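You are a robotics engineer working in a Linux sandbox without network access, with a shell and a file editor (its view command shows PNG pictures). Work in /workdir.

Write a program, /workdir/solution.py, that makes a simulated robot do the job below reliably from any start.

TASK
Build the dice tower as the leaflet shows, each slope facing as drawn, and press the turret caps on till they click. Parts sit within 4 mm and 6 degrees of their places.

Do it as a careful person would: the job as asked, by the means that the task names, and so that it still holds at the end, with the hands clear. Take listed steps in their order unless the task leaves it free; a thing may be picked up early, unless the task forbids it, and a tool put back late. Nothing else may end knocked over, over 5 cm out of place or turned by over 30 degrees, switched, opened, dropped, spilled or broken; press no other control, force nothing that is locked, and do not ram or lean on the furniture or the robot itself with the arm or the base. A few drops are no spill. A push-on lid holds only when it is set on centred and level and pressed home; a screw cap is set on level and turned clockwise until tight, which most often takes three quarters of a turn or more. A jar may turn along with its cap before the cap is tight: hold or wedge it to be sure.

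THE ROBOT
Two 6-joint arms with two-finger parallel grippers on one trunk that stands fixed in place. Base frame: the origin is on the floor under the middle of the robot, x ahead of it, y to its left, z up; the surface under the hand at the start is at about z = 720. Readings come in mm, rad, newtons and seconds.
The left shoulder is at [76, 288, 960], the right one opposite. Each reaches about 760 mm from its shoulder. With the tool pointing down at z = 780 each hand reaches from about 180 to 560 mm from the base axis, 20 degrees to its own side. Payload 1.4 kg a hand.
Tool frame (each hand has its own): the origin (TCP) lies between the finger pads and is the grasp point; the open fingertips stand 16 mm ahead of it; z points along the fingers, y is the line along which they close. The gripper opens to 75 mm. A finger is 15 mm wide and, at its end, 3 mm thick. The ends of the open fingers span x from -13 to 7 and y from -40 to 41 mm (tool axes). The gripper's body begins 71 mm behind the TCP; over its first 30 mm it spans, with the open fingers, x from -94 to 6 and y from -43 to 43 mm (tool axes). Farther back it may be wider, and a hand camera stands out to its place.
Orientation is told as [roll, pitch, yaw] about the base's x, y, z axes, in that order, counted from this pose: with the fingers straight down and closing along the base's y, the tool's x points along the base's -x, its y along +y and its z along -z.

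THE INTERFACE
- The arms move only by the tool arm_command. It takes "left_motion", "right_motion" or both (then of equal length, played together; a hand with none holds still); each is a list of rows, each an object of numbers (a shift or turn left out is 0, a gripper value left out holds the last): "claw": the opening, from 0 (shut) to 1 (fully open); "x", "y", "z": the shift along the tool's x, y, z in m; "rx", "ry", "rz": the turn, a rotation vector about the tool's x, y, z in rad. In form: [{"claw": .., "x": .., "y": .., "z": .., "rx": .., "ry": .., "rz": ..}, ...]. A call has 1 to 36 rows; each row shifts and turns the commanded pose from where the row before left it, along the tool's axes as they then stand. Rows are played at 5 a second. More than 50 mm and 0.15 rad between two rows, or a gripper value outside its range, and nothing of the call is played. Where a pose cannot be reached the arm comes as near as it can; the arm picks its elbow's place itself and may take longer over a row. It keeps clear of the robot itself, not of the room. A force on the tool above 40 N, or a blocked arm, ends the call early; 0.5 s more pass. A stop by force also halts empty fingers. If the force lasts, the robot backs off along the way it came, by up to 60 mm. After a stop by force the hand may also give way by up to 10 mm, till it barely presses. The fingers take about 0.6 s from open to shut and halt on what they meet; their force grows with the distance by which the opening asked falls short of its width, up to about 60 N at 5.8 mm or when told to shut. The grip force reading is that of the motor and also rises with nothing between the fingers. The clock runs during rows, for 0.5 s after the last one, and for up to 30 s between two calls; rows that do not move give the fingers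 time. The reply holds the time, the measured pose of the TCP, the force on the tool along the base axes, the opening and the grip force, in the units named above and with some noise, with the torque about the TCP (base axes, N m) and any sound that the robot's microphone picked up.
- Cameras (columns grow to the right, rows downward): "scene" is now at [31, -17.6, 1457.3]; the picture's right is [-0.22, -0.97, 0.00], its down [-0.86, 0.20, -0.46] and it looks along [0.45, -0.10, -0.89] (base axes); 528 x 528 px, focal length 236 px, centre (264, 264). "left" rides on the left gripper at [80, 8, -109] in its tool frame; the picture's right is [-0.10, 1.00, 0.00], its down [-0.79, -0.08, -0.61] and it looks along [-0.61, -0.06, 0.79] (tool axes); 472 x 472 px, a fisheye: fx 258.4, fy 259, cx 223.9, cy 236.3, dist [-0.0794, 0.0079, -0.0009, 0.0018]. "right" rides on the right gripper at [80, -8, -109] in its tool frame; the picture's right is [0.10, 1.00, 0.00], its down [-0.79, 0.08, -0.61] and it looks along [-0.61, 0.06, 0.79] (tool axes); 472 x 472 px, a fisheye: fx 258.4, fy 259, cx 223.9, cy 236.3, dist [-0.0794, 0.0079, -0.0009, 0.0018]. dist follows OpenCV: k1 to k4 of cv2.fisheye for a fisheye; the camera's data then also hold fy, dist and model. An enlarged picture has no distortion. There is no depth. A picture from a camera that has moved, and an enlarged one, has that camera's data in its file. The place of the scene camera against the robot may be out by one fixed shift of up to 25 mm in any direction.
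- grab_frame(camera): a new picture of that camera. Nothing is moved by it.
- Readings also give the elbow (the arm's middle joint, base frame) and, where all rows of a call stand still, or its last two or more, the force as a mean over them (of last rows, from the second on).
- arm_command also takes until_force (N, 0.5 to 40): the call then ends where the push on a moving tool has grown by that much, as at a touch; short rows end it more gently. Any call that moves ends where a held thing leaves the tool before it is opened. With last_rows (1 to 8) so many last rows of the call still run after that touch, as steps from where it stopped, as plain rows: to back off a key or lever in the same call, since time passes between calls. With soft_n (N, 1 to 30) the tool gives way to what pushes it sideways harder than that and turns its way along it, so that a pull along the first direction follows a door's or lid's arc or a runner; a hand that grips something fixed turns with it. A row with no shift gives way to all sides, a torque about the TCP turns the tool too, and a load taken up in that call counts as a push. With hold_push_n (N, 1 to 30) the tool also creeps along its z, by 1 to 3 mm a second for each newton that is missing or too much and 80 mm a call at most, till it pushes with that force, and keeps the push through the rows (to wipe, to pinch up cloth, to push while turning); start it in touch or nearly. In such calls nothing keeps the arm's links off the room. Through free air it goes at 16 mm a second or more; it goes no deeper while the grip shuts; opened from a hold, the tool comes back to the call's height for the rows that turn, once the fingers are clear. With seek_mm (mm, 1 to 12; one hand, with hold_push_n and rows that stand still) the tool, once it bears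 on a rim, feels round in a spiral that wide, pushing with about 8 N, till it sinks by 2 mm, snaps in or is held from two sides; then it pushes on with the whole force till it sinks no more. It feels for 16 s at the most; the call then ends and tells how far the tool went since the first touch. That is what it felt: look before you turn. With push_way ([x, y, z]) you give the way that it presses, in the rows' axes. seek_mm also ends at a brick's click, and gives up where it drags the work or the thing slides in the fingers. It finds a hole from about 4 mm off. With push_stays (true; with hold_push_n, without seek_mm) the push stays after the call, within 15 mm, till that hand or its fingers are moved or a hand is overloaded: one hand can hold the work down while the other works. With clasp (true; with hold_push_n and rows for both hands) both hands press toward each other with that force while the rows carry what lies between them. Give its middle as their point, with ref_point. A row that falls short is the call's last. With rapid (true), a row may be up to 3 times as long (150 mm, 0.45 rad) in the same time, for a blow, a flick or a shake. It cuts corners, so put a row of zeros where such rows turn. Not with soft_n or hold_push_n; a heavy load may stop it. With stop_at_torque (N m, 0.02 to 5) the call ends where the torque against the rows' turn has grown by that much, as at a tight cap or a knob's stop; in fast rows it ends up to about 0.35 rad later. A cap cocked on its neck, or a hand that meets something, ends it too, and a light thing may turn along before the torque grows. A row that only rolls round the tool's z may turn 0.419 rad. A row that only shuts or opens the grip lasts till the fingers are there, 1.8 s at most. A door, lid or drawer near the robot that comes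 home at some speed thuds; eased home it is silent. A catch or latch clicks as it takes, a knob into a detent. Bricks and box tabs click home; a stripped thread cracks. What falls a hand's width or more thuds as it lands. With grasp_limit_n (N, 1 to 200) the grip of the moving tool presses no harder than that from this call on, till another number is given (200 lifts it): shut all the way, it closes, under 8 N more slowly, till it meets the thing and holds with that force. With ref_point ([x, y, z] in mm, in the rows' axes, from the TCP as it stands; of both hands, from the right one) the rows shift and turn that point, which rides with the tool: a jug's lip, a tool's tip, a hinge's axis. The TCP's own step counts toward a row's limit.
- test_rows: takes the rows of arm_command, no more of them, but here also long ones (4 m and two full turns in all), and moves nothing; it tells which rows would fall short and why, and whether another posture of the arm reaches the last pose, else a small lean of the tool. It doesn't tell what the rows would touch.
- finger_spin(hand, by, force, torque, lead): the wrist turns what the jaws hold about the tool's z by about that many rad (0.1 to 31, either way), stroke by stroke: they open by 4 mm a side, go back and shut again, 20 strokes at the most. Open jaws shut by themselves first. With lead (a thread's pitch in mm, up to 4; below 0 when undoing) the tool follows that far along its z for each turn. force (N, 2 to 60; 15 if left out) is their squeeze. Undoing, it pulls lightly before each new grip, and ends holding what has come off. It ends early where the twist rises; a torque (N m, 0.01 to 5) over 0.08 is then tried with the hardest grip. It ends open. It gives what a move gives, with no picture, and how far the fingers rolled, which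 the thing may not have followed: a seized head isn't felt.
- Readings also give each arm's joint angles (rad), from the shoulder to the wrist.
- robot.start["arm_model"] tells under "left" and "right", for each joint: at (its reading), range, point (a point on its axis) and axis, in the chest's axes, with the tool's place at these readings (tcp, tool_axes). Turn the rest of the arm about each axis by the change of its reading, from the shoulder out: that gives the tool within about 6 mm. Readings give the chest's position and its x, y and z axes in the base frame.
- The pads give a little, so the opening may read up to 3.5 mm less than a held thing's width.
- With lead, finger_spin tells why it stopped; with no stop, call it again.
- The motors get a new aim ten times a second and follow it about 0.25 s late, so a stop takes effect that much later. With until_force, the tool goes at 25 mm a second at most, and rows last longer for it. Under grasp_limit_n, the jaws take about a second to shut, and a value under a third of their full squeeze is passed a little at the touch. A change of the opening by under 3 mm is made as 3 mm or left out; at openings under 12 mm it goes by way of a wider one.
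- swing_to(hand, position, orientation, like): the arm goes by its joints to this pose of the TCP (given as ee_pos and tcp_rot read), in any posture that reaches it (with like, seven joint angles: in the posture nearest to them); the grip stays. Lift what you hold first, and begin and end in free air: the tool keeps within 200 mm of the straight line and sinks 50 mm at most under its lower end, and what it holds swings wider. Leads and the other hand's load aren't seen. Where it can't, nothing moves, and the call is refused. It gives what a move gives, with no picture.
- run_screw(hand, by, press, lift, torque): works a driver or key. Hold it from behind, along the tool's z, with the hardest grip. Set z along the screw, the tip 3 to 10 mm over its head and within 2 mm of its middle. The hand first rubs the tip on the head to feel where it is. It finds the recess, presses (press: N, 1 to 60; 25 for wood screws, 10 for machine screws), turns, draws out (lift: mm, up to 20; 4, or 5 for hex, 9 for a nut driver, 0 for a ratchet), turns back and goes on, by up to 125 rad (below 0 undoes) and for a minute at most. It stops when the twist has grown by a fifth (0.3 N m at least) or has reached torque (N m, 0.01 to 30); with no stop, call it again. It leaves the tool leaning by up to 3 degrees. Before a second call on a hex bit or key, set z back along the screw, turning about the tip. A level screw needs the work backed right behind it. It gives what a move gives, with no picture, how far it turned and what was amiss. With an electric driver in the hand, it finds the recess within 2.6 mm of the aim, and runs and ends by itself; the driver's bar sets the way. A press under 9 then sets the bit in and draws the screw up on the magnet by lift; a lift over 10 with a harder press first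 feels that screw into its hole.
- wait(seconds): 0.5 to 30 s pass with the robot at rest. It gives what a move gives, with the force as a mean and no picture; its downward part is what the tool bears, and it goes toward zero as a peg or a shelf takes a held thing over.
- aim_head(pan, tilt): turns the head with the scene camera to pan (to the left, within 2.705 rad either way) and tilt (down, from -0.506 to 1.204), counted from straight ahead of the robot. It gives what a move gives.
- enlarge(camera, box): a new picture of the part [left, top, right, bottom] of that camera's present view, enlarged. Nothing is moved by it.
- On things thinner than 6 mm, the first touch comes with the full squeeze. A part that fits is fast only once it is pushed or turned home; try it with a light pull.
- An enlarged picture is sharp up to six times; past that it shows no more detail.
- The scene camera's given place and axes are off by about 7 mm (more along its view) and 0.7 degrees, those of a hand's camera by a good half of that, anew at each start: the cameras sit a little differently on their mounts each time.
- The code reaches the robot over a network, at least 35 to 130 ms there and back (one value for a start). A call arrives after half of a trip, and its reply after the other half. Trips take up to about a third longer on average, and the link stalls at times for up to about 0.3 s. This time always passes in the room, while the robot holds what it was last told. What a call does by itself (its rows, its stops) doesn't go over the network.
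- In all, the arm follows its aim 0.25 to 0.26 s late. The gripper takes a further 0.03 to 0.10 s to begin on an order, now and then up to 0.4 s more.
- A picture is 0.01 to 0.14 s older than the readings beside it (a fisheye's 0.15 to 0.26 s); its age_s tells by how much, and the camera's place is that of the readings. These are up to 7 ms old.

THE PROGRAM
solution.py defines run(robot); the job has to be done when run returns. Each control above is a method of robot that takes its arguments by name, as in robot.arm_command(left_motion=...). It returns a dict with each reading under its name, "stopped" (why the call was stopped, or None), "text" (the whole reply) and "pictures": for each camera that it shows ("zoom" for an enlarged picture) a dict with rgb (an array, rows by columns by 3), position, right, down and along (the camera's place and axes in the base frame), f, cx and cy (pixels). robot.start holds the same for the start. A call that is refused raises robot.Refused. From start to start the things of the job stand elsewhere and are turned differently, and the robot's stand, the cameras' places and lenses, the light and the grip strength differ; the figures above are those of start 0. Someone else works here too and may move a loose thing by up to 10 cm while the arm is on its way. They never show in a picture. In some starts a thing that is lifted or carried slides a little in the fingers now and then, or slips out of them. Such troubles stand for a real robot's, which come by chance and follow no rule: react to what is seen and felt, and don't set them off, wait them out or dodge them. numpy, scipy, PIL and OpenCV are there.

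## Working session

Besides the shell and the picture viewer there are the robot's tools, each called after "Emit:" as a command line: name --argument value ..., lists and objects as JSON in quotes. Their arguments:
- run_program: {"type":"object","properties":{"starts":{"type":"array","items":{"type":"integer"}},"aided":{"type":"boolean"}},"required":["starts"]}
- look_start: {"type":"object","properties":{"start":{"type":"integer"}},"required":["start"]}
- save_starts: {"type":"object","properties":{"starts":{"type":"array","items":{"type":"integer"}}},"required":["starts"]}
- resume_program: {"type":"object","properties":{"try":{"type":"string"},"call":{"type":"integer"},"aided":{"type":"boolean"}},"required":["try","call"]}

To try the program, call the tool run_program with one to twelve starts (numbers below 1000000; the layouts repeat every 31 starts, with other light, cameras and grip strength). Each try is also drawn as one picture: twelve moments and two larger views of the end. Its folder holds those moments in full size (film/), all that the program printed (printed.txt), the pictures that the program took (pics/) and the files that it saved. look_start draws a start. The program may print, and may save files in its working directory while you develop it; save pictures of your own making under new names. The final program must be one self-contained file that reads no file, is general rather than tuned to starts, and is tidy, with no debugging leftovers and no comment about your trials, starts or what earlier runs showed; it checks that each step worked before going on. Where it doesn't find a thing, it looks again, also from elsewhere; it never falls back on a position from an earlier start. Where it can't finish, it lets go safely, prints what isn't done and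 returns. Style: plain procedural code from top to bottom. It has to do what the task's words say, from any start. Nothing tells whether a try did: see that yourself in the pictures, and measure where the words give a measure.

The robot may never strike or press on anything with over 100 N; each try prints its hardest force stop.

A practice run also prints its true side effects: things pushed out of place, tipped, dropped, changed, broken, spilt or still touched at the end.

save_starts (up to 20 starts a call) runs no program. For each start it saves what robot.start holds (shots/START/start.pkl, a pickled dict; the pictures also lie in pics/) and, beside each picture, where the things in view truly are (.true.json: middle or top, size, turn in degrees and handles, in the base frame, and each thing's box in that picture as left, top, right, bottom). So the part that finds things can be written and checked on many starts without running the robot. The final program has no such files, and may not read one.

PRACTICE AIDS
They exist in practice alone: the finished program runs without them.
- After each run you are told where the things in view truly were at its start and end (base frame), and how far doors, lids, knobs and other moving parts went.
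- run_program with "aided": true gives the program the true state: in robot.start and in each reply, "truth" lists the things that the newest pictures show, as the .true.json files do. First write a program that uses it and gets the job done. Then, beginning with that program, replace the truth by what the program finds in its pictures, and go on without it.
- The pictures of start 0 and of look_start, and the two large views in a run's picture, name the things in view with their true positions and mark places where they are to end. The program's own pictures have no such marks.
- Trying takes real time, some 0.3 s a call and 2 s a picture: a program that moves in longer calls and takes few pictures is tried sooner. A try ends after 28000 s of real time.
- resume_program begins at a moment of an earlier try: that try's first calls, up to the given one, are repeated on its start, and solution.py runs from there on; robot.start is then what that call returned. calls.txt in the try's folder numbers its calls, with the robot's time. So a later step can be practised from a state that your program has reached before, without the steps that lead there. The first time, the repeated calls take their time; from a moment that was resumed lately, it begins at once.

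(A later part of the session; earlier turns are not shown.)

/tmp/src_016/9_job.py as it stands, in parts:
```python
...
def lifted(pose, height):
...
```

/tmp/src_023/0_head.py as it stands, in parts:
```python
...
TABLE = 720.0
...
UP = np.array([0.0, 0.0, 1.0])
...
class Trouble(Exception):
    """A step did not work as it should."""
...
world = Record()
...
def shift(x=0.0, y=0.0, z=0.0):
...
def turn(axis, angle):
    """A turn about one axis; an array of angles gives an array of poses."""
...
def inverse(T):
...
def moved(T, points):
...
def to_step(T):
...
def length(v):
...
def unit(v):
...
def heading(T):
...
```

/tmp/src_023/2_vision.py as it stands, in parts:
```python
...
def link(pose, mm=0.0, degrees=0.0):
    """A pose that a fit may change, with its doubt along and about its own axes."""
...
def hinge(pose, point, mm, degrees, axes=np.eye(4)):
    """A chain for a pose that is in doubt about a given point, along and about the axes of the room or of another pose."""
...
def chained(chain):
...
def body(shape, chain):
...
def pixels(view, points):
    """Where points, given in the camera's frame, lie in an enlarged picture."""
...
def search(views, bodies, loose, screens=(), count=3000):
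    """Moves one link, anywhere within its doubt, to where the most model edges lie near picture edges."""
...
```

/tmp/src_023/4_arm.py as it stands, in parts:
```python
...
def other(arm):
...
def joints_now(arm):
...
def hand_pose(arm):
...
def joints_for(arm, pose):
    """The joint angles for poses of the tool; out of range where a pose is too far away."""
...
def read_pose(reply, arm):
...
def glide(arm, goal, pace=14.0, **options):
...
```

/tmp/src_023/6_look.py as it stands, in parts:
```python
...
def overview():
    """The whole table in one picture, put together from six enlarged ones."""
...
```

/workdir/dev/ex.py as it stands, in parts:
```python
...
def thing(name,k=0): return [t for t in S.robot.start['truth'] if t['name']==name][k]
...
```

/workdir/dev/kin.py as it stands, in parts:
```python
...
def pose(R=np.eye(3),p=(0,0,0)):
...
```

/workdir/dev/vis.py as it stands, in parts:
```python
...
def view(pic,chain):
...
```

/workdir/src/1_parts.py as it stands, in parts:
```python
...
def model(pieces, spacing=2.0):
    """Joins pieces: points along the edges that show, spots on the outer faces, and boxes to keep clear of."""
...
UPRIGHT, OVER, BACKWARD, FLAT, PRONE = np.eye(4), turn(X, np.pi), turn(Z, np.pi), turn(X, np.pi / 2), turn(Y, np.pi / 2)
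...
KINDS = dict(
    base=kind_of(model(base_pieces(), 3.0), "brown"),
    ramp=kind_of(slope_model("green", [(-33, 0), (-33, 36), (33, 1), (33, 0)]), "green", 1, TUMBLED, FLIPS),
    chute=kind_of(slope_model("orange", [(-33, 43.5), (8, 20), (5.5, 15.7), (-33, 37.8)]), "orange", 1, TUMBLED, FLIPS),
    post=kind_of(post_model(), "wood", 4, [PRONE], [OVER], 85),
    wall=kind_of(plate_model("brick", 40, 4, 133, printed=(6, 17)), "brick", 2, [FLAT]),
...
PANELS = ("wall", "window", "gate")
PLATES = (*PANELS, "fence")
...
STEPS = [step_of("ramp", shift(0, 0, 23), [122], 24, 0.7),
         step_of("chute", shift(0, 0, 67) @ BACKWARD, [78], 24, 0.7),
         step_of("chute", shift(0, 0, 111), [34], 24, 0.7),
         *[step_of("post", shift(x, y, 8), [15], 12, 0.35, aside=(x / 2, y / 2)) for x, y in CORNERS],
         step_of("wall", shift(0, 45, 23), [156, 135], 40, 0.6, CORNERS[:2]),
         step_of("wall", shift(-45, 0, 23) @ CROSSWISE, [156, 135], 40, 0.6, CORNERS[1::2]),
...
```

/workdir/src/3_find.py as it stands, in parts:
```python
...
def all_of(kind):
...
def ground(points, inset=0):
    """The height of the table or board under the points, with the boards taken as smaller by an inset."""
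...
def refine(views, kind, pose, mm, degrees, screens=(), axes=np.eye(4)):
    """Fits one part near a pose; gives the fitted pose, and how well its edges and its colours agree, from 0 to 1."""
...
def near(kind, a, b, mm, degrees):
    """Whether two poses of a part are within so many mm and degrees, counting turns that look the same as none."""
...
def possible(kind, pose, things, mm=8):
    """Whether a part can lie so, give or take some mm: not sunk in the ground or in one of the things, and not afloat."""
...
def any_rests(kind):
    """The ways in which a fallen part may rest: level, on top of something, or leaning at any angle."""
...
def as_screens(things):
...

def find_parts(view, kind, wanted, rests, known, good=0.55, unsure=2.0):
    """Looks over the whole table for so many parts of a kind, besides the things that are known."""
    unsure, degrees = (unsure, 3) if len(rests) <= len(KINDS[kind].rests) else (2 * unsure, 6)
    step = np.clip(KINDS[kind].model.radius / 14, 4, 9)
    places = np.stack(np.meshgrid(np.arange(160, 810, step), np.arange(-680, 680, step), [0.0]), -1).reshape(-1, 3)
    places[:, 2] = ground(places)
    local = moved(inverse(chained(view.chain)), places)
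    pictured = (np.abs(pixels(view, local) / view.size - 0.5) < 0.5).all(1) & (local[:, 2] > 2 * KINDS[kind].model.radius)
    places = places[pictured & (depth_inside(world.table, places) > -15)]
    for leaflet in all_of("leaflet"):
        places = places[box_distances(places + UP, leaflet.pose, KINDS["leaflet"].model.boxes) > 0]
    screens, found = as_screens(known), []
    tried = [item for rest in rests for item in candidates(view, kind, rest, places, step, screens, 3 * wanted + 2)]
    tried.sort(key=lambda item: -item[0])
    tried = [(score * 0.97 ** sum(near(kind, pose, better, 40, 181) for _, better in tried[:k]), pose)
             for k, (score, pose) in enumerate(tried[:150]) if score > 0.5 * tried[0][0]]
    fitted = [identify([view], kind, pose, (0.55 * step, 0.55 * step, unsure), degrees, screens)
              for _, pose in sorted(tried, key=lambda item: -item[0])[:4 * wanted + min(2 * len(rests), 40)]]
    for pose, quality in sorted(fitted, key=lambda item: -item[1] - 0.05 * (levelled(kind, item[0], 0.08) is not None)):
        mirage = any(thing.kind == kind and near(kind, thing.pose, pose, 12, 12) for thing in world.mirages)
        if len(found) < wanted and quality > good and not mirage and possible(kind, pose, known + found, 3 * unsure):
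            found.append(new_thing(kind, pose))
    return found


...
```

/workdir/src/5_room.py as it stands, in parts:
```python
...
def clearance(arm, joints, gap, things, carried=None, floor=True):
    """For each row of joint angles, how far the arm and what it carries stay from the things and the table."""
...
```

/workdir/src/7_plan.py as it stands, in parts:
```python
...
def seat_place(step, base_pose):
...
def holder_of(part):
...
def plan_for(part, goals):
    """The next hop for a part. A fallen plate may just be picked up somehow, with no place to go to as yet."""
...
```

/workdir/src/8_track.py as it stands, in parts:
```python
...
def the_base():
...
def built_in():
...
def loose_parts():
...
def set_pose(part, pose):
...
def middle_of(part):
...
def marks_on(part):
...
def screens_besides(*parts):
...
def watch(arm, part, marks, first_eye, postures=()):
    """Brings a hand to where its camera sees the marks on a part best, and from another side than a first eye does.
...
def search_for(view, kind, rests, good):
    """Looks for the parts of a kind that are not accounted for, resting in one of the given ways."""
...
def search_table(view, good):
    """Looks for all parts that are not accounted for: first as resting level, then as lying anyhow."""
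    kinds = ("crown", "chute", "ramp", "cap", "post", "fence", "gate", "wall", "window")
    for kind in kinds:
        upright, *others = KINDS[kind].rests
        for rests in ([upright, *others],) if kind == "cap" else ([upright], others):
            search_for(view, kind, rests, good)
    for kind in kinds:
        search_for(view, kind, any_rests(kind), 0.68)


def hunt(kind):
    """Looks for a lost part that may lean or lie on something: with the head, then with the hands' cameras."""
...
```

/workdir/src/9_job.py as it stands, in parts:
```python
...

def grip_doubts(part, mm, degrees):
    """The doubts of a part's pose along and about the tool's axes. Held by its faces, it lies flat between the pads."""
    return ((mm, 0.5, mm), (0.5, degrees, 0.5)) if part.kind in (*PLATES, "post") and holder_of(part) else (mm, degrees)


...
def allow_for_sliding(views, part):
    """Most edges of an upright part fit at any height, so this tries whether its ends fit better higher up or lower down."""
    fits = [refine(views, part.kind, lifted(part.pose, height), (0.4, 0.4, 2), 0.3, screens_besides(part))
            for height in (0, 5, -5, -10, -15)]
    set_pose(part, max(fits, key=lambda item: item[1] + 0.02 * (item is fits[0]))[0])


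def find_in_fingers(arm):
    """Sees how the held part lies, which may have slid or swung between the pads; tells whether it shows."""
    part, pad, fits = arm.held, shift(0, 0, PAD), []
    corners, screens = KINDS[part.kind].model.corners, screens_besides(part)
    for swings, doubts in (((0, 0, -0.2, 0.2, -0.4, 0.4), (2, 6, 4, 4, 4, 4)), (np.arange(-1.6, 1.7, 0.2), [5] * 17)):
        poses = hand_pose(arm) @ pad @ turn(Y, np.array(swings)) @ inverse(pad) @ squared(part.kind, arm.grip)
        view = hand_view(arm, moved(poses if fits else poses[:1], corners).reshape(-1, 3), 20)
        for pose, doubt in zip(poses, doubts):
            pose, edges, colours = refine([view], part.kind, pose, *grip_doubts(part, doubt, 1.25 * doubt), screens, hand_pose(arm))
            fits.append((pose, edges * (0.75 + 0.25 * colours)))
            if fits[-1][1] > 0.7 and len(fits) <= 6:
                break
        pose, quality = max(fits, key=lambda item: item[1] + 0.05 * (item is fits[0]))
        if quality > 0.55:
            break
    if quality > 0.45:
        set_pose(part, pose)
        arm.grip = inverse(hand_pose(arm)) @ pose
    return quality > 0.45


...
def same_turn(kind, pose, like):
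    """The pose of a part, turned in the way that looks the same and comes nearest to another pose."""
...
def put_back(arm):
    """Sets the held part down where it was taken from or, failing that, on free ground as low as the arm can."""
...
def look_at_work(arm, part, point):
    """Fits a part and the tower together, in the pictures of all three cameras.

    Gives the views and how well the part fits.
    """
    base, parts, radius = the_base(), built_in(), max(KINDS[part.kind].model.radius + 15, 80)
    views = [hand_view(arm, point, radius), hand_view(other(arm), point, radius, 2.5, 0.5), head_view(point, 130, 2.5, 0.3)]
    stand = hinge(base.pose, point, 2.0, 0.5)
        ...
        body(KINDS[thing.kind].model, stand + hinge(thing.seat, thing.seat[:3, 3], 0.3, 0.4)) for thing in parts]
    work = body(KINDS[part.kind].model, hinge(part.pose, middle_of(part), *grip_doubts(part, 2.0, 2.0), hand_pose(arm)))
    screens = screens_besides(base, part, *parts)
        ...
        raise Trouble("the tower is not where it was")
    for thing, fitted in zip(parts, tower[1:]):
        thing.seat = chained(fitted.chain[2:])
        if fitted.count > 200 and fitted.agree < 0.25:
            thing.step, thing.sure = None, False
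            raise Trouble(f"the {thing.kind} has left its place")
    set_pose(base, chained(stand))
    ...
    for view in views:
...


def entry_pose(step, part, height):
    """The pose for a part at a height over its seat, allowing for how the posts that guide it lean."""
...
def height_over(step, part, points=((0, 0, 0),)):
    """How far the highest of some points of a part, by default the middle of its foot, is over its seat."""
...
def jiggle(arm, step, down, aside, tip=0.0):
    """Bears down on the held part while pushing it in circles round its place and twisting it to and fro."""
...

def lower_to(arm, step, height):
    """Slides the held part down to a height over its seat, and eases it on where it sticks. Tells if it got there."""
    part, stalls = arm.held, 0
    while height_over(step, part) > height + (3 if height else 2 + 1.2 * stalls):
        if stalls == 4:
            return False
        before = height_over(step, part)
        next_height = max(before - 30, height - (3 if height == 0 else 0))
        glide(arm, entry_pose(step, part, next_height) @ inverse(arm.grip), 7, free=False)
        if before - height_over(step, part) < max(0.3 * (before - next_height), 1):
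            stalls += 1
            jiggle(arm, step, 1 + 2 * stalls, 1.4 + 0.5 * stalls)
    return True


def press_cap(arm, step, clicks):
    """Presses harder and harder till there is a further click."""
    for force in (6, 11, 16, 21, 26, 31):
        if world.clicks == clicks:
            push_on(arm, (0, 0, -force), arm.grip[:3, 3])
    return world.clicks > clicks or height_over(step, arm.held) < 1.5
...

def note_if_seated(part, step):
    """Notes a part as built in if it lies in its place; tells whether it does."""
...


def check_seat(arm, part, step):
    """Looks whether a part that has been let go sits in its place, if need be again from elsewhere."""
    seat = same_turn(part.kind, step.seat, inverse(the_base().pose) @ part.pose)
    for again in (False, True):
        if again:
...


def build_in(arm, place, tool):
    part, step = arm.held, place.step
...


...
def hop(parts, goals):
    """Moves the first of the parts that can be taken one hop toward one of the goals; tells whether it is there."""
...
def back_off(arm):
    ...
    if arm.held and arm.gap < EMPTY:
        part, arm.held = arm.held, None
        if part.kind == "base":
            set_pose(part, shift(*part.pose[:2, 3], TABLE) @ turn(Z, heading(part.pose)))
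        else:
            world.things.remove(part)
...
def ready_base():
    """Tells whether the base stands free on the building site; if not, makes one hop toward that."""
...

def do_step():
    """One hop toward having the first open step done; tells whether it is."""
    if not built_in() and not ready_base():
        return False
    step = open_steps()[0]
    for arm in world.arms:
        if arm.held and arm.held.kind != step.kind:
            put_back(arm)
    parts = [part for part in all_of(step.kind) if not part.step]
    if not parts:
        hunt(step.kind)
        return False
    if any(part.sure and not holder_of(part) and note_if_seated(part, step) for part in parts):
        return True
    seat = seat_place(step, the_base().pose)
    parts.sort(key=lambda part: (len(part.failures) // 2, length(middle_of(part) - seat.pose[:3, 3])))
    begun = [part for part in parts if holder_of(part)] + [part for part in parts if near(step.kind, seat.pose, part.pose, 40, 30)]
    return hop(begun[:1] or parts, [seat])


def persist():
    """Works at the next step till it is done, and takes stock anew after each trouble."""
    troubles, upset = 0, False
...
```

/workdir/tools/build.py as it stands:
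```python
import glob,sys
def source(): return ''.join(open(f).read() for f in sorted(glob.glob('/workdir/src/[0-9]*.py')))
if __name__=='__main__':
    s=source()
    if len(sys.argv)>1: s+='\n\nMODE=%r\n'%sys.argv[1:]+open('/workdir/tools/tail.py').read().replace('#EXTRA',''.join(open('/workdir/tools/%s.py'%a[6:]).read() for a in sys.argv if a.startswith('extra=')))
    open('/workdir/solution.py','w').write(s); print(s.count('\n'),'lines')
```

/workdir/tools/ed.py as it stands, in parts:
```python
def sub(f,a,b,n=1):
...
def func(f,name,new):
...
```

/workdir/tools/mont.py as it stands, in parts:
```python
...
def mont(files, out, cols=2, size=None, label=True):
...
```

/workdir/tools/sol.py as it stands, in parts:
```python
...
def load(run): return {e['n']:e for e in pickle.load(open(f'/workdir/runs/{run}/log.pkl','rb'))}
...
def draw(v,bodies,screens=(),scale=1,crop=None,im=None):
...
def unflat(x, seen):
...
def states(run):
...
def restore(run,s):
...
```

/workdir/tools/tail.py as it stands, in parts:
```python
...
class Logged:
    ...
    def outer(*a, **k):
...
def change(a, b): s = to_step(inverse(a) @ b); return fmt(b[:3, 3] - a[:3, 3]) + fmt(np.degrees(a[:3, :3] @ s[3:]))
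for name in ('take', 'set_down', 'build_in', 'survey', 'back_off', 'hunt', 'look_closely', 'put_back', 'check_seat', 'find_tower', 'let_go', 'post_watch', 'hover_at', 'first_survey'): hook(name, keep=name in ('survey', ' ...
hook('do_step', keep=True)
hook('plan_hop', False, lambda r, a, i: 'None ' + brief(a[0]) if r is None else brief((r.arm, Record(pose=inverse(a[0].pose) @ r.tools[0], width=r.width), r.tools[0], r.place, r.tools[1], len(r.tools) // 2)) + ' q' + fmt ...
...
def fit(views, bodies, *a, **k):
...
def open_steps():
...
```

```bash
cd /workdir/tools && cat > desc.py <<'E'
from sol import *
import re
rows=[]
for d in sorted(glob.glob('/workdir/runs/%s_*/'%sys.argv[1])):
    run=d.split('/')[-2]
    try: R={r[0]:r for r in pickle.load(open(d+'readings.pkl','rb')) if r[1]!='truth'}
    except Exception: continue
    T=open(d+'trace.txt').read().split('\n')
    for s in states(run):
        if s[2]!='check_seat': continue
        w,args=unflat(s[4],{}); world.__dict__.update(w.__dict__); arm,part,step=args
        if part.kind not in PANELS: continue
        n0=max(int(l.split()[0]) for l in T if re.search(r' lower_to \w+ step\d+ 0',l) and int(l.split()[0])<s[0])
        out=[]
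        for n in [max(k for k in R if k<n0)]+list(range(n0,n0+6)):
            if n not in R: continue
            arm.reading=joints_for(arm,read_pose(R[n][2],arm)); part.pose=hand_pose(arm)@arm.grip
            e=inverse(entry_pose(step,part,0))@part.pose; st=to_step(e); out.append((st[2],st[0],st[1],st[5]*40))
            if st[2]<4: break
        out=np.array(out); rows.append((run,s[3],out))
        if len(sys.argv)>2 or out[-1,0]>4 or np.abs(out[:,1]).max()>3.3: print(run,s[3],'BAD' if out[-1,0]>4 else '   ',' | '.join('%.0f: %.1f %.1f %.1f'%tuple(o) for o in out))
A=np.array([r[2][:6] for r in rows if len(r[2])>=6]); print(len(A)); print(A.std(0))
E
python3 desc.py '02[23]'
```

```text
022_start17 7 BAD 137: 0.1 0.7 0.5 | 131: -0.6 -0.5 0.5 | 99: -2.1 -0.4 0.1 | 67: -1.6 0.3 0.1 | 39: -0.8 -0.2 0.1 | 14: -1.8 0.3 0.2 | 10: -0.9 1.4 0.2
022_start2 7     132: -1.1 -1.0 0.0 | 125: -4.0 -6.7 -0.1 | 95: -0.1 0.7 0.1 | 66: 0.1 0.4 -0.0 | 37: 0.6 0.1 0.1 | 9: 0.0 1.2 0.1 | 1: 0.6 1.5 -0.0
022_start2 10 BAD 139: 0.0 -0.7 0.3 | 128: -1.6 1.0 0.2 | 98: -1.1 -1.5 0.1 | 66: 0.2 -0.3 -0.0 | 34: -1.4 -0.1 -0.1 | 13: -1.7 -0.4 -0.1 | 11: -1.7 -0.9 -0.2
022_start32 8     140: 0.9 -0.4 0.1 | 129: -1.4 1.0 0.1 | 98: -2.0 0.7 -0.3 | 67: -3.4 -0.9 -0.0 | 35: -2.2 1.3 -0.2 | 3: -2.0 0.9 0.1
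022_start45 8 BAD 139: 0.7 -1.0 -0.5 | 129: -1.1 1.1 -0.4 | 101: 2.3 0.7 0.1 | 71: 0.8 -0.5 -0.0 | 38: 0.8 0.6 0.1 | 13: 0.4 0.8 -0.0 | 9: 0.9 1.2 0.0
023_start67 8 BAD 139: 0.4 -0.8 0.3 | 129: -2.1 0.8 0.3 | 100: 1.0 -0.0 0.1 | 69: 1.2 -0.5 0.0 | 39: 0.9 -0.5 0.2 | 13: 0.4 -0.6 -0.1 | 10: 4.2 -0.3 0.1
023_start67 9 BAD 139: 0.4 0.7 -0.0 | 130: -1.1 -1.5 -0.0 | 99: 0.6 1.2 -0.2 | 72: 2.7 1.5 -0.1 | 42: 2.0 1.3 -0.1 | 17: 1.0 1.3 0.2 | 9: 1.3 0.8 0.1
71
[[1.04 0.41 0.79 0.3 ]
 [1.38 0.65 1.32 0.3 ]
 [1.61 0.98 0.85 0.1 ]
 [2.5  1.18 0.75 0.1 ]
 [3.26 0.88 0.71 0.11]
 [4.36 0.75 0.74 0.09]]
```

```bash
cd /workdir && sed -n '/^def route/,$p' src/5_room.py; sed -n '1,/^def sight_base/p' src/6_look.py
```

```text
def route(arm, goal):
    """Joint angles to go through, so that the arm comes to the goal by a short way with room to spare."""
    start, things = joints_now(arm), obstacles(arm)
    at_ends = clearance(arm, np.array([start, goal]), arm.gap, things, arm.held) - 2

    def free(a, b):
        steps = np.linspace(a, b, int(span(a, b) / 18) + 2)
        wanted = np.minimum(np.minimum(at_ends[0] + 0.1 * span(steps, start), at_ends[1] + 0.1 * span(steps, goal)), MARGIN)
        return all((clearance(arm, steps[k::4], arm.gap, things, arm.held) >= wanted[k::4]).all()
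                   for k in (2, 0, 1, 3) if k < len(steps))

    if free(start, goal):
        return [goal]
    trees, ways = [[(0.0, [start])], [(0.0, [goal])]], []
    for attempt in range(600):
        if len(ways) * attempt > 200:
            break
        share = np.clip(world.dice.uniform(-0.3, 1.3), 0, 1)
        via = start + share * (goal - start) + (world.dice.normal(size=6) * 30 - (0, 45, 20, 0, 0, 0)) * (1.5 + attempt / 40) / LEVERS
        via = np.clip(via, LOWEST + arm.offsets + 0.03, HIGHEST + arm.offsets - 0.03)
        if clearance(arm, via[None], arm.gap, things, arm.held)[0] < min(MARGIN, at_ends.min() + 5):
            continue
        reached = []
        for tree in trees:
            ranked = sorted(tree, key=lambda node: 0.6 * node[0] + span(node[1][-1], via))[:3]
            for cost, path in ranked:
                if free(path[-1], via):
                    tree.append((cost + span(path[-1], via) + 60, path + [via]))
                    reached.append(tree[-1])
                    break
        if len(reached) == 2:
            ways.append((reached[0][0] + reached[1][0], reached[0][1][1:-1] + reached[1][1][::-1]))
    if not ways:
        raise Trouble(f"no free way for the {arm.name} arm")
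    return min(ways, key=lambda way: way[0])[1]


def travel(arm, goal):
    stops = [joints_now(arm), *route(arm, goal)]
    follow(arm, np.vstack([swing(arm, a, b) for a, b in zip(stops, stops[1:])]))


def travel_to(arm, pose):
    """Travels to a pose of the tool, or to one close by."""
    goal = joints_near(arm, pose, joints_now(arm))
    if length(to_step(inverse(pose) @ tool_pose(arm, goal)) * (1, 1, 1, 60, 60, 60)) > 12:
        raise Trouble(f"the {arm.name} arm cannot reach so far")
    travel(arm, goal)


def park(arm):
    """Takes the arm out to its own side, where it hides nothing from the head."""
    rest = np.array([0.9 * arm.side, 0.3, 1.4, 1.3, 0, 0])
    if span(joints_now(arm), rest) > 60:
        travel(arm, rest)


def viewpoints(arm, point, nearest, farthest, things, room, around=1.3):
    """Joint angles that bring the point before the hand's camera with room around the arm, and the camera's places."""
    count, dice = 1200, world.dice
    toward = np.arctan2(*(point - arm.root[:3, 3])[1::-1])
    sight = turn(Z, toward + dice.uniform(-around, around, count)) @ turn(Y, dice.uniform(-1.35, -0.1, count)) @ DOWN
    eyes = point - dice.uniform(nearest, farthest, (count, 1)) * sight[:, :3, 2]
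    poses = sight @ turn(Z, dice.uniform(-0.8, 0.8, count)) @ turn(Y, 0.25)
    poses[:, :3, 3] = eyes - poses[:, :3, :3] @ arm.mount[:3, 3]
    joints = joints_for(arm, poses)
    i = np.flatnonzero(leeway(arm, joints) > 0.12)[:220]
    i = i[clearance(arm, joints[i], arm.gap, things) > min(room, MARGIN)]
    i = i[(distances(moved(poses[i], HAND_BALLS[:, :3]), things, room + 40) - HAND_BALLS[:, 3]).min(-1) > room]
    return joints[i], eyes[i]


def share_in_sight(eyes, points, things):
    """For each eye, the share of the points that none of the things hide."""
    pairs = np.repeat(eyes, len(points), 0), np.tile(points, (len(eyes), 1))
    clear = np.ones(len(pairs[0]), bool)
    for thing in things:
        clear[clear] = ~hidden(KINDS[thing.kind].model.solids, *(moved(inverse(thing.pose), ends[clear]) for ends in pairs))
    return clear.reshape(len(eyes), len(points)).mean(1)


# ---------------------------------------------------------------- taking pictures

def enlarged(camera, pose, points, radius):
    """An enlarged picture of what lies within a radius of some points, from a camera at this pose."""
    lens, local = world.lenses[camera], moved(inverse(pose), np.atleast_2d(points))
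    angles = np.arctan2(length(local[:, :2]), local[:, 2])
    spread = angles * np.polyval([*lens["dist"][::-1], 1], angles ** 2) if "dist" in lens else np.tan(angles)
    places = (lens["cx"], lens["cy"]) + lens["f"] * spread[:, None] * unit(local[:, :2])
    margins, size = lens["f"] * radius / length(local)[:, None], len(lens["rgb"])
    low, high = (places - margins).min(0), (places + margins).max(0)
    half = int(np.clip((high - low).max() / 2, size / 12, size / 3))
    left, top = np.clip((low + high) / 2, half, size - half).astype(int) - half
    box = [int(left), int(top), int(left) + 2 * half, int(top) + 2 * half]
    return world.robot.enlarge(camera=camera, box=box)["pictures"]["zoom"]


def hand_view(arm, points, radius, mm=0.0, degrees=0.0):
    pose = hand_pose(arm) @ arm.mount
    return as_view(enlarged(arm.name, pose, points, radius), hinge(pose, np.atleast_2d(points).mean(0), mm, degrees))


def head_view(point, radius, mm=0.0, degrees=0.0):
    return as_view(enlarged("scene", world.head, point, radius), hinge(world.head, point, mm, degrees))


def overview():
    """The whole table in one picture, put together from six enlarged ones."""
    places = [np.array([x, y, TABLE + 20]) for x in (330, 640) for y in (400, 0, -400)]
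    tiles = [enlarged("scene", world.head, place, 0.31 * length(place - world.head[:3, 3])) for place in places]
    corners = np.array([(-tile["cx"], -tile["cy"]) for tile in tiles])
    first = corners.min(0)
    width, height = (corners.max(0) - first + len(tiles[0]["rgb"])).astype(int)
    rgb = np.zeros((height, width, 3), np.uint8)
    for tile, corner in zip(tiles, corners):
        scale = tiles[0]["f"] / tile["f"]
        place = np.c_[np.eye(2) * scale, (corner + 0.5) * scale - 0.5 - first]
        cv2.warpAffine(tile["rgb"], place, (int(width), int(height)), rgb, cv2.INTER_CUBIC, cv2.BORDER_TRANSPARENT)
    return as_view(dict(rgb=rgb, f=tiles[0]["f"], cx=-first[0], cy=-first[1]), [link(world.head)])


# ---------------------------------------------------------------- calibration

def find_mount(arm):
    """Finds where the camera sits on the hand, from its picture of the open fingers."""
    pose = hand_pose(arm)
    picture = enlarged(arm.name, pose @ arm.mount, moved(pose, (0, 0, -15)), 75)
    view = as_view(picture, [link(arm.mount, (3, 3, 7), 0.3)])
    fingers = as_screens(finger_things(np.eye(4), arm.gap))
    search([view], fingers, view.chain[0], count=6000)
    fit([view], fingers, reaches=(3, 3, 2, 2))
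    arm.mount = chained(view.chain)


def sight_base(arm, base, doubt):
```

```bash
cd /workdir && cat tools/ed.py && cat > /tmp/e.py <<'E'
import sys; sys.path.insert(0,'/workdir/tools')
from ed import *
sub('5','clearance(arm, joints[i], arm.gap, things) > min','clearance(arm, joints[i], arm.gap, things, arm.held) > min')
func('9','grip_doubts','''def grip_doubts(part, mm, degrees, lengthwise=1.0):
    """The doubts of a part's pose along and about its axes. Held by its faces, a plate or post lies flat between the pads."""
    if part.kind not in (*PLATES, "post") or not holder_of(part):
        return mm, degrees
    across = np.abs(holder_of(part).grip[1, :3]) > 0.7
    return np.where(across, 0.5, (mm, mm, mm * lengthwise)), np.where(across, degrees, 0.5)
''')
sub('9','1.25 * doubt), screens, hand_pose(arm))','1.25 * doubt), screens, pose)')
sub('9','*grip_doubts(part, 2.0, 2.0), hand_pose(arm)))','*grip_doubts(part, 2.0, 2.0, 0.1), part.pose))')
sub('9','''    fits = [refine(views, part.kind, lifted(part.pose, height), (0.4, 0.4, 2), 0.3, screens_besides(part))
            for height in (0, 5, -5, -10, -15)]''','''    fits = [refine(views, part.kind, lifted(part.pose, height), (0.4, 0.4, 2 if height else 0.3), 0.3, screens_besides(part))
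            for height in (0, 3.5, -3, -8, -13)]''')
sub('9','''    for thing, fitted in zip(parts, tower[1:]):
        thing.seat = chained(fitted.chain[2:])
        if fitted.count > 200 and fitted.agree < 0.25:
''','''    for thing, fitted in zip(parts, tower[1:]):
        if fitted.agree > 0.55:
            thing.seat = chained(fitted.chain[2:])
        elif fitted.count > 200 and fitted.agree < 0.25:
''')
func('9','lower_to','''def lower_to(arm, step, height):
    """Slides the held part down to a height over its seat, and eases it on where it sticks. Tells if it got there.

    A panel weaves from side to side, so that a post that it has tipped outward drops back over its edge.
    """
    part, stalls = arm.held, 0
    weave = 0.03 * (step.kind in PANELS and height == 0)
    while height_over(step, part) > height + (3 if height else 2 + 1.2 * min(stalls, 2)):
        if stalls == (2 if weave else 4):
            return False
        before, weave = height_over(step, part), -weave
        landing = height == 0 and before < 14
        next_height = -3 if landing else max(before - (22 if weave else 30), height or 7)
        goal = entry_pose(step, part, next_height) @ shift(0, weave * next_height) @ inverse(arm.grip)
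        glide(arm, goal, 2.5 if landing else 7, free=False)
        if before - height_over(step, part) < max(0.3 * (before - next_height), 1):
            stalls += 1
            jiggle(arm, step, 1 + 2 * stalls, 1.4 + 0.5 * stalls)
    return True
''')
s=open('/workdir/src/9_job.py').read()
a=s.index('def note_if_seated'); b=s.index('def build_in')
s=s[:a]+'''def join_watch(arm, part):
    """Brings a hand's camera to look at a part from another side than the other hand's does."""
    watch(arm, part, marks_on(part), (hand_pose(other(arm)) @ other(arm).mount)[:3, 3], [joints_now(other(arm))])


def check_seat(arm, part, step):
    """Looks whether a loose part sits in its place, if need be again from elsewhere; if so, notes it as built in."""
    seat = same_turn(part.kind, step.seat, inverse(the_base().pose) @ part.pose)
    for again in (False, True):
        if again:
            join_watch(arm, part)
        views, quality = look_at_work(arm, part, middle_of(part))
        seated = body(KINDS[part.kind].model, hinge(the_base().pose @ seat, middle_of(part), 0.4, 0.4))
        fit(views, [seated], screens_besides(part), (3, 2, 2))
        if seated.agree > quality - 0.02:
            part.pose, quality = chained(seated.chain), seated.agree
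        if quality > 0.55 and near(part.kind, the_base().pose @ seat, part.pose, 3, 4.5):
            part.step, part.seat = step, inverse(the_base().pose) @ part.pose
            return True
    return False


'''+s[b:]
open('/workdir/src/9_job.py','w').write(s)
sub('9','''    check_seat(arm, part, step)

''','''    if not check_seat(arm, part, step):
        raise Trouble(f"the {part.kind} does not sit right")

''')
func('9','do_step','''def do_step():
    """One hop toward having the first open step done; tells whether it is."""
    if not built_in() and not ready_base():
        return False
    step = open_steps()[0]
    seat, parts = seat_place(step, the_base().pose), [part for part in all_of(step.kind) if not part.step]
    for part in parts:
        if not part.sure and not holder_of(part) and near(step.kind, seat.pose, part.pose, 12, 10):
            for arm in world.arms:
                join_watch(arm, part)
            if check_seat(world.arms[0], part, step):
                return True
    for arm in world.arms:
        if arm.held and arm.held.kind != step.kind:
            put_back(arm)
    if not parts:
        hunt(step.kind)
        return False
    parts.sort(key=lambda part: (len(part.failures) // 2, length(middle_of(part) - seat.pose[:3, 3])))
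    begun = [part for part in parts if holder_of(part)] + [part for part in parts if near(step.kind, seat.pose, part.pose, 40, 30)]
    return hop(begun[:1] or parts, [seat])
''')
E
python3 /tmp/e.py && sed -i "/^hook('note_if_seated'/d; s/'put_back', 'check_seat', 'find_tower'/'put_back', 'find_tower'/" tools/tail.py && sed -i "s/^hook('do_step', keep=True)/hook('do_step', keep=True)\nhook('check_seat', True, lambda r, a, i: '%s %s' % (r, D.fit), True)/" tools/tail.py && python3 tools/names.py; grep -n "note_if_seated" -r src tools | head
```

```text
def sub(f,a,b,n=1):
    import glob
    f=glob.glob('/workdir/src/%s*.py'%f)[0] if len(f)<3 else f
    s=open(f).read(); assert s.count(a)>=1,(f,a); assert n==0 or s.count(a)==n,(f,a,s.count(a)); open(f,'w').write(s.replace(a,b))
def func(f,name,new):
    import glob,re
    f=glob.glob('/workdir/src/%s*.py'%f)[0]; s=open(f).read()
    m=re.search(r'^def %s\(.*?(?=^\S|\Z)'%name,s,re.S|re.M); m=re.search(r'^def %s\(.*?(?=\n\n\n|\n\Z)'%name,s,re.S|re.M); assert m,name
    s=s[:m.start()]+new.strip('\n')+s[m.end():] if new.strip() else s[:m.start()]+s[m.end()+3:]
    open(f,'w').write(s)
unused ['cap_hold', 'os', 'state']
longest line 279
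tools/seats.py:9:        m=re.search(r'= note_if_seated (\w+) (\d+)/(\d+)',l)
tools/dry2.py:10:    if place.step: note_if_seated(part,place.step)
```

```bash
cd /workdir && cat > /tmp/e.py <<'E'
import sys; sys.path.insert(0,'/workdir/tools')
from ed import *
sub('9','''        part, arm.held = arm.held, None
        if part.kind == "base":
            set_pose(part, shift(*part.pose[:2, 3], TABLE) @ turn(Z, heading(part.pose)))
''','''        part, arm.held, seat = arm.held, None, the_base().pose @ open_steps()[0].seat
        if part.kind == "base":
            set_pose(part, shift(*part.pose[:2, 3], TABLE) @ turn(Z, heading(part.pose)))
        elif length((part.pose - seat)[:2, 3]) < 6:
            part.pose, part.sure = seat, False
''')
E
python3 /tmp/e.py; cat > tools/lost.py <<'E'
from sol import *
for r,n,kind,true in (('023_start69',527,'wall',(499,-192,739)),('023_start73',519,'window',(451,-235,756)),('023_start2',495,'wall',(674,-246,760))):
  s=[s for s in states(r) if s[2]=='survey' and s[0]>=n][0]; restore(r,s)
  calls=[int(l.split()[0]) for l in open(f'/workdir/runs/{r}/calls.txt') if 'enlarge' in l]; world.robot.n=min(c for c in calls if c>s[0])-1
  world.things=[t for t in world.things if t.kind!=kind or t.step or t.racked]; k=len(world.things)
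  for a in world.arms: a.reading=np.array([0.9*a.side,0.3,1.4,1.3,0,0]); a.held=None
  v=overview(); t=time.time(); search_table(v,0.72); print(r,true,round(time.time()-t),[(x.kind,middle_of(x),x.pose[:3,1]) for x in world.things[k:]],flush=True)
  for x in world.things[k:]:
    t=time.time(); p=plan_for(x,[seat_place([s for s in STEPS if s.kind==x.kind][0],the_base().pose)]); print('  plan',round(time.time()-t),p and (p.arm.name,p.width,p.tools[0][:3]),flush=True)
E
cat > tools/first.py <<'E'
from sol import *
for d in sorted(glob.glob('/workdir/runs/%s_*/'%sys.argv[1])):
  r=d.split('/')[-2]; s=[s for s in states(r) if s[2]=='do_step'][0]; restore(r,s); world.robot.n=s[0]-6
  old=[t for t in loose_parts() if not t.racked]; world.things=[t for t in world.things if t not in old]; k=len(world.things)
  v=overview(); t=time.time(); search_table(v,0.55); new=world.things[k:]
  rack=all_of('rack')[0]; f=find_parts(v,'full_rack',1,[UPRIGHT],all_of('mast')+all_of('trunk'),unsure=12); b=find_parts(v,'base',1,[UPRIGHT],all_of('mast')+all_of('trunk'),unsure=12)
  print(r,len(old),len(new),round(time.time()-t),[(x.kind,middle_of(x)) for x in old if not any(y.kind==x.kind and near(x.kind,x.pose,y.pose,5,8) for y in new)],[length((x.pose-rack.pose)[:3,3]).round(1) for x in f],[length((x.pose-the_base().pose)[:3,3]).round(1) for x in b],flush=True)
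E
cd tools; (timeout 560 python3 lost.py > /tmp/lost.txt 2>&1 &) ; timeout 560 python3 first.py 023; cat /tmp/lost.txt
```

```text
023_start2 8 8 17 [] [np.float64(0.3)] [np.float64(1.0)]
023_start47 8 8 16 [] [np.float64(0.1)] [np.float64(0.5)]
023_start50 8 8 17 [] [np.float64(0.1)] [np.float64(0.3)]
023_start63 8 8 19 [] [np.float64(0.2)] [np.float64(0.2)]
023_start65 8 8 18 [] [np.float64(0.3)] [np.float64(0.7)]
023_start66 8 8 17 [] [np.float64(0.1)] [np.float64(0.1)]
023_start67 8 8 18 [] [np.float64(0.2)] [np.float64(0.4)]
023_start68 8 8 17 [] [np.float64(0.1)] [np.float64(0.5)]
023_start69 8 8 17 [] [np.float64(0.1)] [np.float64(0.3)]
023_start70 8 8 19 [] [np.float64(0.1)] [np.float64(1.1)]
023_start71 8 8 17 [] [np.float64(0.0)] [np.float64(0.1)]
023_start73 8 8 18 [('cap', array([629.61, 495.36, 734.47]))] [np.float64(0.1)] [np.float64(0.3)]
023_start69 (499, -192, 739) 145 [('wall', array([ 464.98, -185.84,  790.41]), array([-0.72,  0.69,  0.05]))]
  plan 1 ('right', np.float64(4.1029434973282815), array([[  -0.65,   -0.72,    0.24,  462.82],
       [  -0.65,    0.69,    0.31, -192.58],
       [  -0.39,    0.04,   -0.92,  857.5 ]]))
```

```bash
sleep 120; cat /tmp/lost.txt; ps aux | grep lost.py | head -2; cd /workdir/tools; cat > /tmp/c.py <<'E'
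import sys; sys.path.insert(0,'/workdir/tools')
from sol import *
ims=[]
for r,n,kind,true in (('023_start69',527,'wall',(499,-192,739)),('023_start73',519,'window',(451,-235,756)),('023_start2',495,'wall',(674,-246,760))):
  s=[s for s in states(r) if s[2]=='survey' and s[0]>=n][0]; restore(r,s)
  calls=[int(l.split()[0]) for l in open(f'/workdir/runs/{r}/calls.txt') if 'enlarge' in l]; world.robot.n=min(c for c in calls if c>s[0])-1
  v=overview(); u=pixels(v,moved(inverse(world.head),true)).astype(int); ims.append(cv2.resize(v.rgb[max(u[1]-130,0):u[1]+130,u[0]-130:u[0]+130,::-1],(520,520),interpolation=cv2.INTER_CUBIC))
mont(ims,'/workdir/v/a.png',3,520)
E
python3 /tmp/c.py
```

```text
023_start69 (499, -192, 739) 145 [('wall', array([ 464.98, -185.84,  790.41]), array([-0.72,  0.69,  0.05]))]
  plan 1 ('right', np.float64(4.1029434973282815), array([[  -0.65,   -0.72,    0.24,  462.82],
       [  -0.65,    0.69,    0.31, -192.58],
       [  -0.39,    0.04,   -0.92,  857.5 ]]))
agent     4867  0.0  0.0   7696  3212 ?        S    23:17   0:00 timeout 560 python3 lost.py
```

View /workdir/v/a.png

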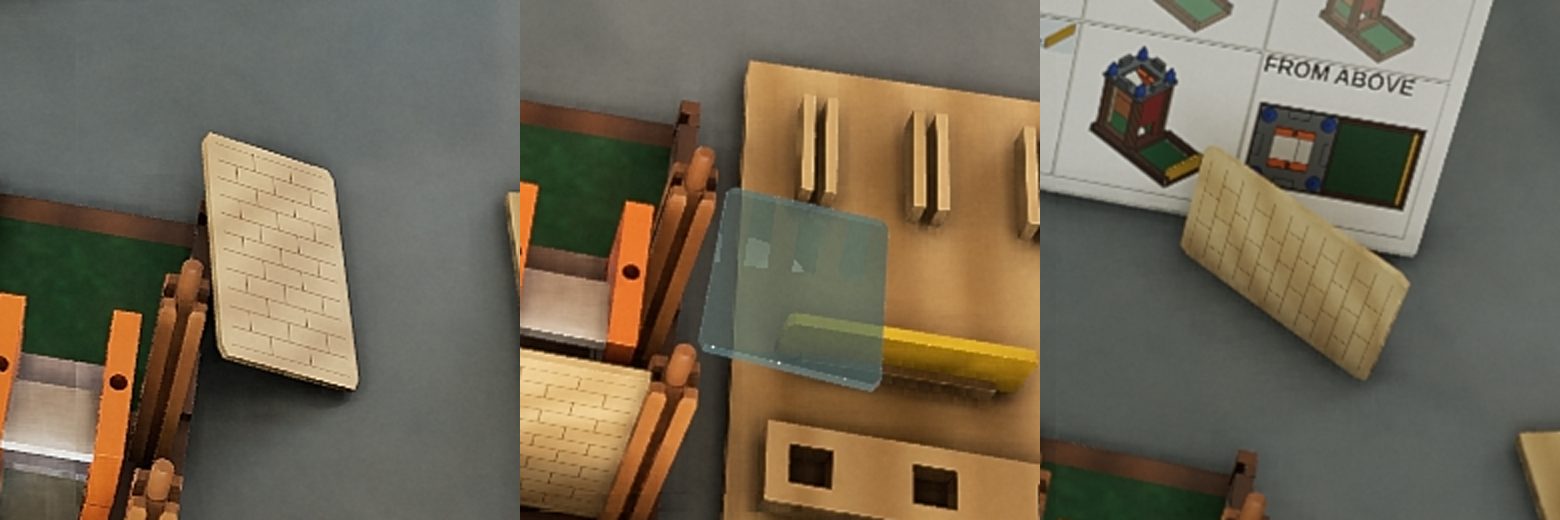

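```bash
pkill -f lost.py; cat /tmp/lost.txt | tail -5; cd /workdir && cat > /tmp/e.py <<'E'
import sys; sys.path.insert(0,'/workdir/tools')
from ed import *
sub('8','''    kinds = ("crown", "chute", "ramp", "cap", "post", "fence", "gate", "wall", "window")
''','''    kinds = ("crown", "chute", "ramp", "cap", "post")
''')
sub('8','''    for kind in kinds:
        search_for(view, kind, any_rests(kind), 0.68)''','''    for kind in (*kinds, "fence", "gate", "wall", "window"):
        search_for(view, kind, any_rests(kind), 0.68)''')
E
python3 /tmp/e.py; cat > tools/lost.py <<'E'
from sol import *
import sol
_id=identify; R=[]
def identify(*a,**k):
    t=time.time(); r=_id(*a,**k); R.append((r,a[2],time.time()-t)); return r
sol.identify=identify
C=(('023_start69',527,'wall',(499,-192,739)),('023_start73',519,'window',(451,-235,756)),('023_start2',495,'wall',(674,-246,760)))
for r,n,kind,true in [C[int(i)] for i in sys.argv[1:]]:
  s=[s for s in states(r) if s[2]=='survey' and s[0]>=n][0]; restore(r,s)
  calls=[int(l.split()[0]) for l in open(f'/workdir/runs/{r}/calls.txt') if 'enlarge' in l]; world.robot.n=min(c for c in calls if c>s[0])-1
  world.things=[t for t in world.things if t.kind!=kind or t.step or t.racked]; k=len(world.things); R.clear()
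  for a in world.arms: a.reading=np.array([0.9*a.side,0.3,1.4,1.3,0,0]); a.held=None
  v=overview(); t=time.time(); search_table(v,0.72); print(r,true,round(time.time()-t),round(sum(x[2] for x in R)),[(x.kind,middle_of(x),x.pose[:3,1]) for x in world.things[k:]],flush=True)
  for j,((p,q),p0,_) in sorted(enumerate(R),key=lambda x:-x[1][0][1])[:5]: print('  ',j,round(q,2),moved(p,KINDS[kind].model.middle).round(),p[:3,1],possible(kind,p,world.things[:k],12),flush=True)
  for x in world.things[k:]:
    t=time.time(); p=plan_for(x,[seat_place([s for s in STEPS if s.kind==x.kind][0],the_base().pose)]); print('  plan',round(time.time()-t),p and (p.arm.name,p.width,p.tools[0][:3].T.ravel()),flush=True)
E
cd tools; (timeout 570 python3 lost.py 1 > /tmp/lost.txt 2>&1 &) ; timeout 570 python3 lost.py 0 2; cat /tmp/lost.txt
```

```text
023_start69 (499, -192, 739) 145 [('wall', array([ 464.98, -185.84,  790.41]), array([-0.72,  0.69,  0.05]))]
  plan 1 ('right', np.float64(4.1029434973282815), array([[  -0.65,   -0.72,    0.24,  462.82],
       [  -0.65,    0.69,    0.31, -192.58],
       [  -0.39,    0.04,   -0.92,  857.5 ]]))
023_start69 (499, -192, 739) 140 3 [('wall', array([ 464.98, -185.84,  790.41]), array([-0.72,  0.69,  0.05]))]
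   44 0.79 [ 465. -186.  790.] [-0.72  0.69  0.05] True
   37 0.75 [ 465. -186.  790.] [-0.72  0.69  0.05] True
   21 0.73 [ 511. -203.  723.] [-0.05 -0.4   0.92] False
   6 0.73 [ 288. -363.  747.] [0.37 0.12 0.92] True
   5 0.72 [ 435. -355.  746.] [-0.08  0.28  0.96] True
  plan 1 ('right', np.float64(4.1029434973282815), array([  -0.65,   -0.65,   -0.39,   -0.72,    0.69,    0.04,    0.24,    0.31,   -0.92,  462.82, -192.58,  857.5 ]))
023_start2 (674, -246, 760) 166 3 [('wall', array([ 666.75, -236.89,  768.21]), array([ 0.68, -0.73, -0.03]))]
   44 0.74 [ 667. -237.  768.] [ 0.68 -0.73 -0.03] True
   3 0.73 [ 667. -237.  768.] [ 0.68 -0.73 -0.03] True
   4 0.71 [ 667. -237.  768.] [ 0.67 -0.74 -0.03] True
   19 0.69 [ 342. -441.  760.] [0.66 0.22 0.72] False
   27 0.66 [357.  21. 729.] [-0.17 -0.01  0.99] True
  plan 1 ('right', np.float64(4.430286166261778), array([  -0.58,   -0.53,   -0.61,   -0.69,    0.72,    0.03,    0.42,    0.44,   -0.79,  624.94, -275.55,  769.05]))
```

```bash
cd /workdir/tools; cat /tmp/lost.txt; cat > /tmp/c.py <<'E'
import sys; sys.path.insert(0,'/workdir/tools')
from sol import *
ims=[]
r,n,kind,true='023_start69',527,'wall',(499,-192,739)
s=[s for s in states(r) if s[2]=='survey' and s[0]>=n][0]; restore(r,s)
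calls=[int(l.split()[0]) for l in open(f'/workdir/runs/{r}/calls.txt') if 'enlarge' in l]; world.robot.n=min(c for c in calls if c>s[0])-1
world.things=[t for t in world.things if t.kind!=kind or t.step or t.racked]
v=overview(); sc=as_screens(world.things)
def P(m,nrm,spin):
    nrm=unit(np.array(nrm)); x=unit(np.cross(nrm,UP)); T=shift(*m); T[:3,:3]=np.c_[x,nrm,np.cross(x,nrm)]; return T@turn(Y,spin)@shift(0,0,-66.5)
for m,nrm in (((465,-186,790),(-0.72,0.69,0.05)),((511,-203,723),(-0.05,-0.4,0.92)),((435,-355,746),(-0.08,0.28,0.96))):
    f=max([refine([v],kind,P(m,nrm,a),2,4,sc) for a in np.arange(0,6.3,0.13)],key=lambda f:f[1]*(0.4+0.6*f[2])); print(f[1:],moved(f[0],(0,0,66.5)))
    im=draw(v,[body(KINDS[kind].model,[link(f[0])])],sc,2); u=2*pixels(v,moved(inverse(world.head),m)).astype(int); ims.append(im[u[1]-260:u[1]+260,u[0]-260:u[0]+260])
mont(ims,'/workdir/v/a.png',3,520)
E
python3 /tmp/c.py
```

```text
(np.float64(0.8242074927953891), np.float32(0.85778)) [ 465.04 -185.96  790.17]
(np.float64(0.9188311688311688), np.float32(0.9320258)) [ 510.8  -203.87  725.47]
(np.float64(0.7675438596491229), np.float32(0.9320502)) [ 436.09 -355.8   745.01]
```

View /workdir/v/a.png

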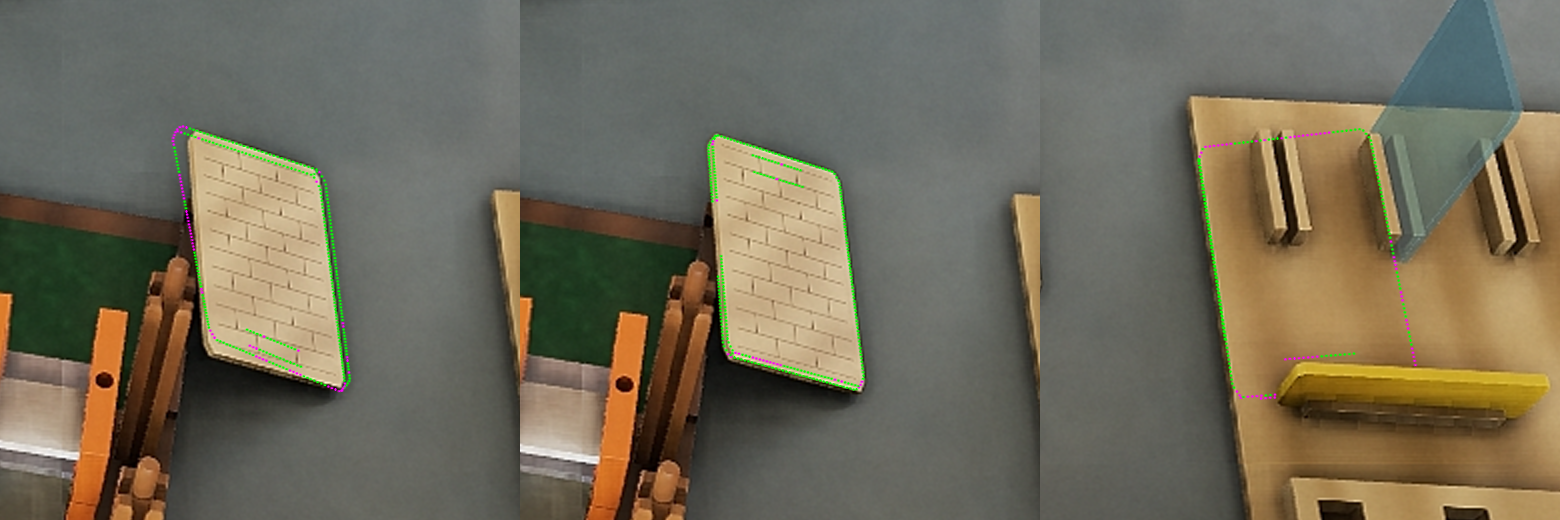

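```bash
pkill -f lost.py; cat /tmp/lost.txt | tail -7; cd /workdir && cat > /tmp/e.py <<'E'
import sys; sys.path.insert(0,'/workdir/tools')
from ed import *
sub('3','''def find_parts(view''','''def other_readings(eye, kind, pose):
    """Poses that look the same from an eye: not sunk in the ground and, for a plate, also slanting the other way."""
    shape, poses = KINDS[kind].model, [pose]
    ray = unit(eye - moved(pose, shape.middle))
    if kind in PLATES:
        twin = pose @ shift(*shape.middle)
        twin[:3, :3] = (np.eye(3) - 2 * np.outer(ray, ray)) @ pose[:3, :3] * (1, -1, 1)
        poses.append(twin @ shift(*-shape.middle))
    corners = moved(np.array(poses), shape.corners)
    depths = (ground(corners, 4) - corners[..., 2]).max(1).clip(0)
    return [shift(*ray * depth / max(ray[2], 0.3)) @ pose for pose, depth in zip(poses, depths)]


def find_parts(view''')
sub('3','''    unsure, degrees = (unsure, 3) if len(rests) <= len(KINDS[kind].rests) else (2 * unsure, 6)
    step = np.clip(KINDS[kind].model.radius / 14, 4, 9)
''','''    anyhow = len(rests) > len(KINDS[kind].rests)
    unsure, degrees, fineness = (2 * unsure, 6, 10) if anyhow else (unsure, 3, 14)
    step = np.clip(KINDS[kind].model.radius / fineness, 4, 9)
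''')
sub('3','''    for pose, quality in sorted(fitted, key''','''    if anyhow:
        fitted = [identify([view], kind, pose, 2, 4, screens)
                  for first, _ in fitted for pose in other_readings(chained(view.chain)[:3, 3], kind, first)]
    for pose, quality in sorted(fitted, key''')
E
python3 /tmp/e.py; cd tools; (timeout 570 python3 lost.py 1 > /tmp/lost.txt 2>&1 &) ; timeout 570 python3 lost.py 0 2; sleep 45; cat /tmp/lost.txt
```

```text
023_start69 (499, -192, 739) 95 10 [('wall', array([ 498.63, -199.56,  741.94]), array([-0.02, -0.44,  0.9 ]))]
   132 0.91 [ 499. -200.  742.] [-0.02 -0.44  0.9 ] True
   23 0.89 [ 498. -199.  742.] [-0.02 -0.44  0.9 ] True
   90 0.88 [ 498. -199.  742.] [-0.02 -0.44  0.9 ] True
   121 0.78 [ 432. -178.  784.] [-0.68  0.25 -0.69] True
   63 0.72 [ 463. -185.  794.] [-0.72  0.69  0.04] True
  plan 38 None
023_start2 (674, -246, 760) 105 9 [('wall', array([ 667.62, -237.26,  765.06]), array([ 0.68, -0.73,  0.01]))]
   132 0.8 [ 668. -237.  765.] [ 0.68 -0.73  0.01] True
   86 0.79 [ 667. -237.  765.] [ 0.68 -0.73  0.01] True
   47 0.72 [ 669. -238.  766.] [-0.68  0.73  0.03] True
   21 0.72 [ 667. -237.  768.] [ 0.68 -0.73 -0.03] True
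   51 0.72 [ 625. -234.  783.] [-0.62  0.61 -0.49] True
  plan 1 ('right', np.float64(4.430286166261778), array([  -0.56,   -0.56,   -0.62,   -0.7 ,    0.72,   -0.01,    0.45,    0.42,   -0.79,  626.15, -276.29,  765.32]))
023_start73 (451, -235, 756) 217 8 [('window', array([ 440.92, -240.89,  754.24]), array([ 0.37, -0.08,  0.93]))]
   132 0.96 [ 441. -241.  754.] [ 0.37 -0.08  0.93] True
   10 0.94 [ 440. -241.  755.] [ 0.37 -0.08  0.93] True
   64 0.94 [ 441. -241.  754.] [ 0.37 -0.08  0.93] True
   65 0.74 [ 417. -226.  790.] [-0.9   0.42 -0.06] True
   120 0.62 [ 422. -213.  792.] [-0.32 -0.81  0.48] True
  plan 21 ('right', np.float64(19.82393348762579), array([  -0.73,    0.68,    0.05,    0.48,    0.46,    0.75,    0.49,    0.57,   -0.66,  380.1 , -251.58,  780.59]))
```

```bash
cd /workdir && python3 tools/names.py; python3 tools/build.py dev=1; cp -r src /tmp/src_029
```

```text
unused ['cap_hold', 'os', 'state']
longest line 279
2488 lines
```

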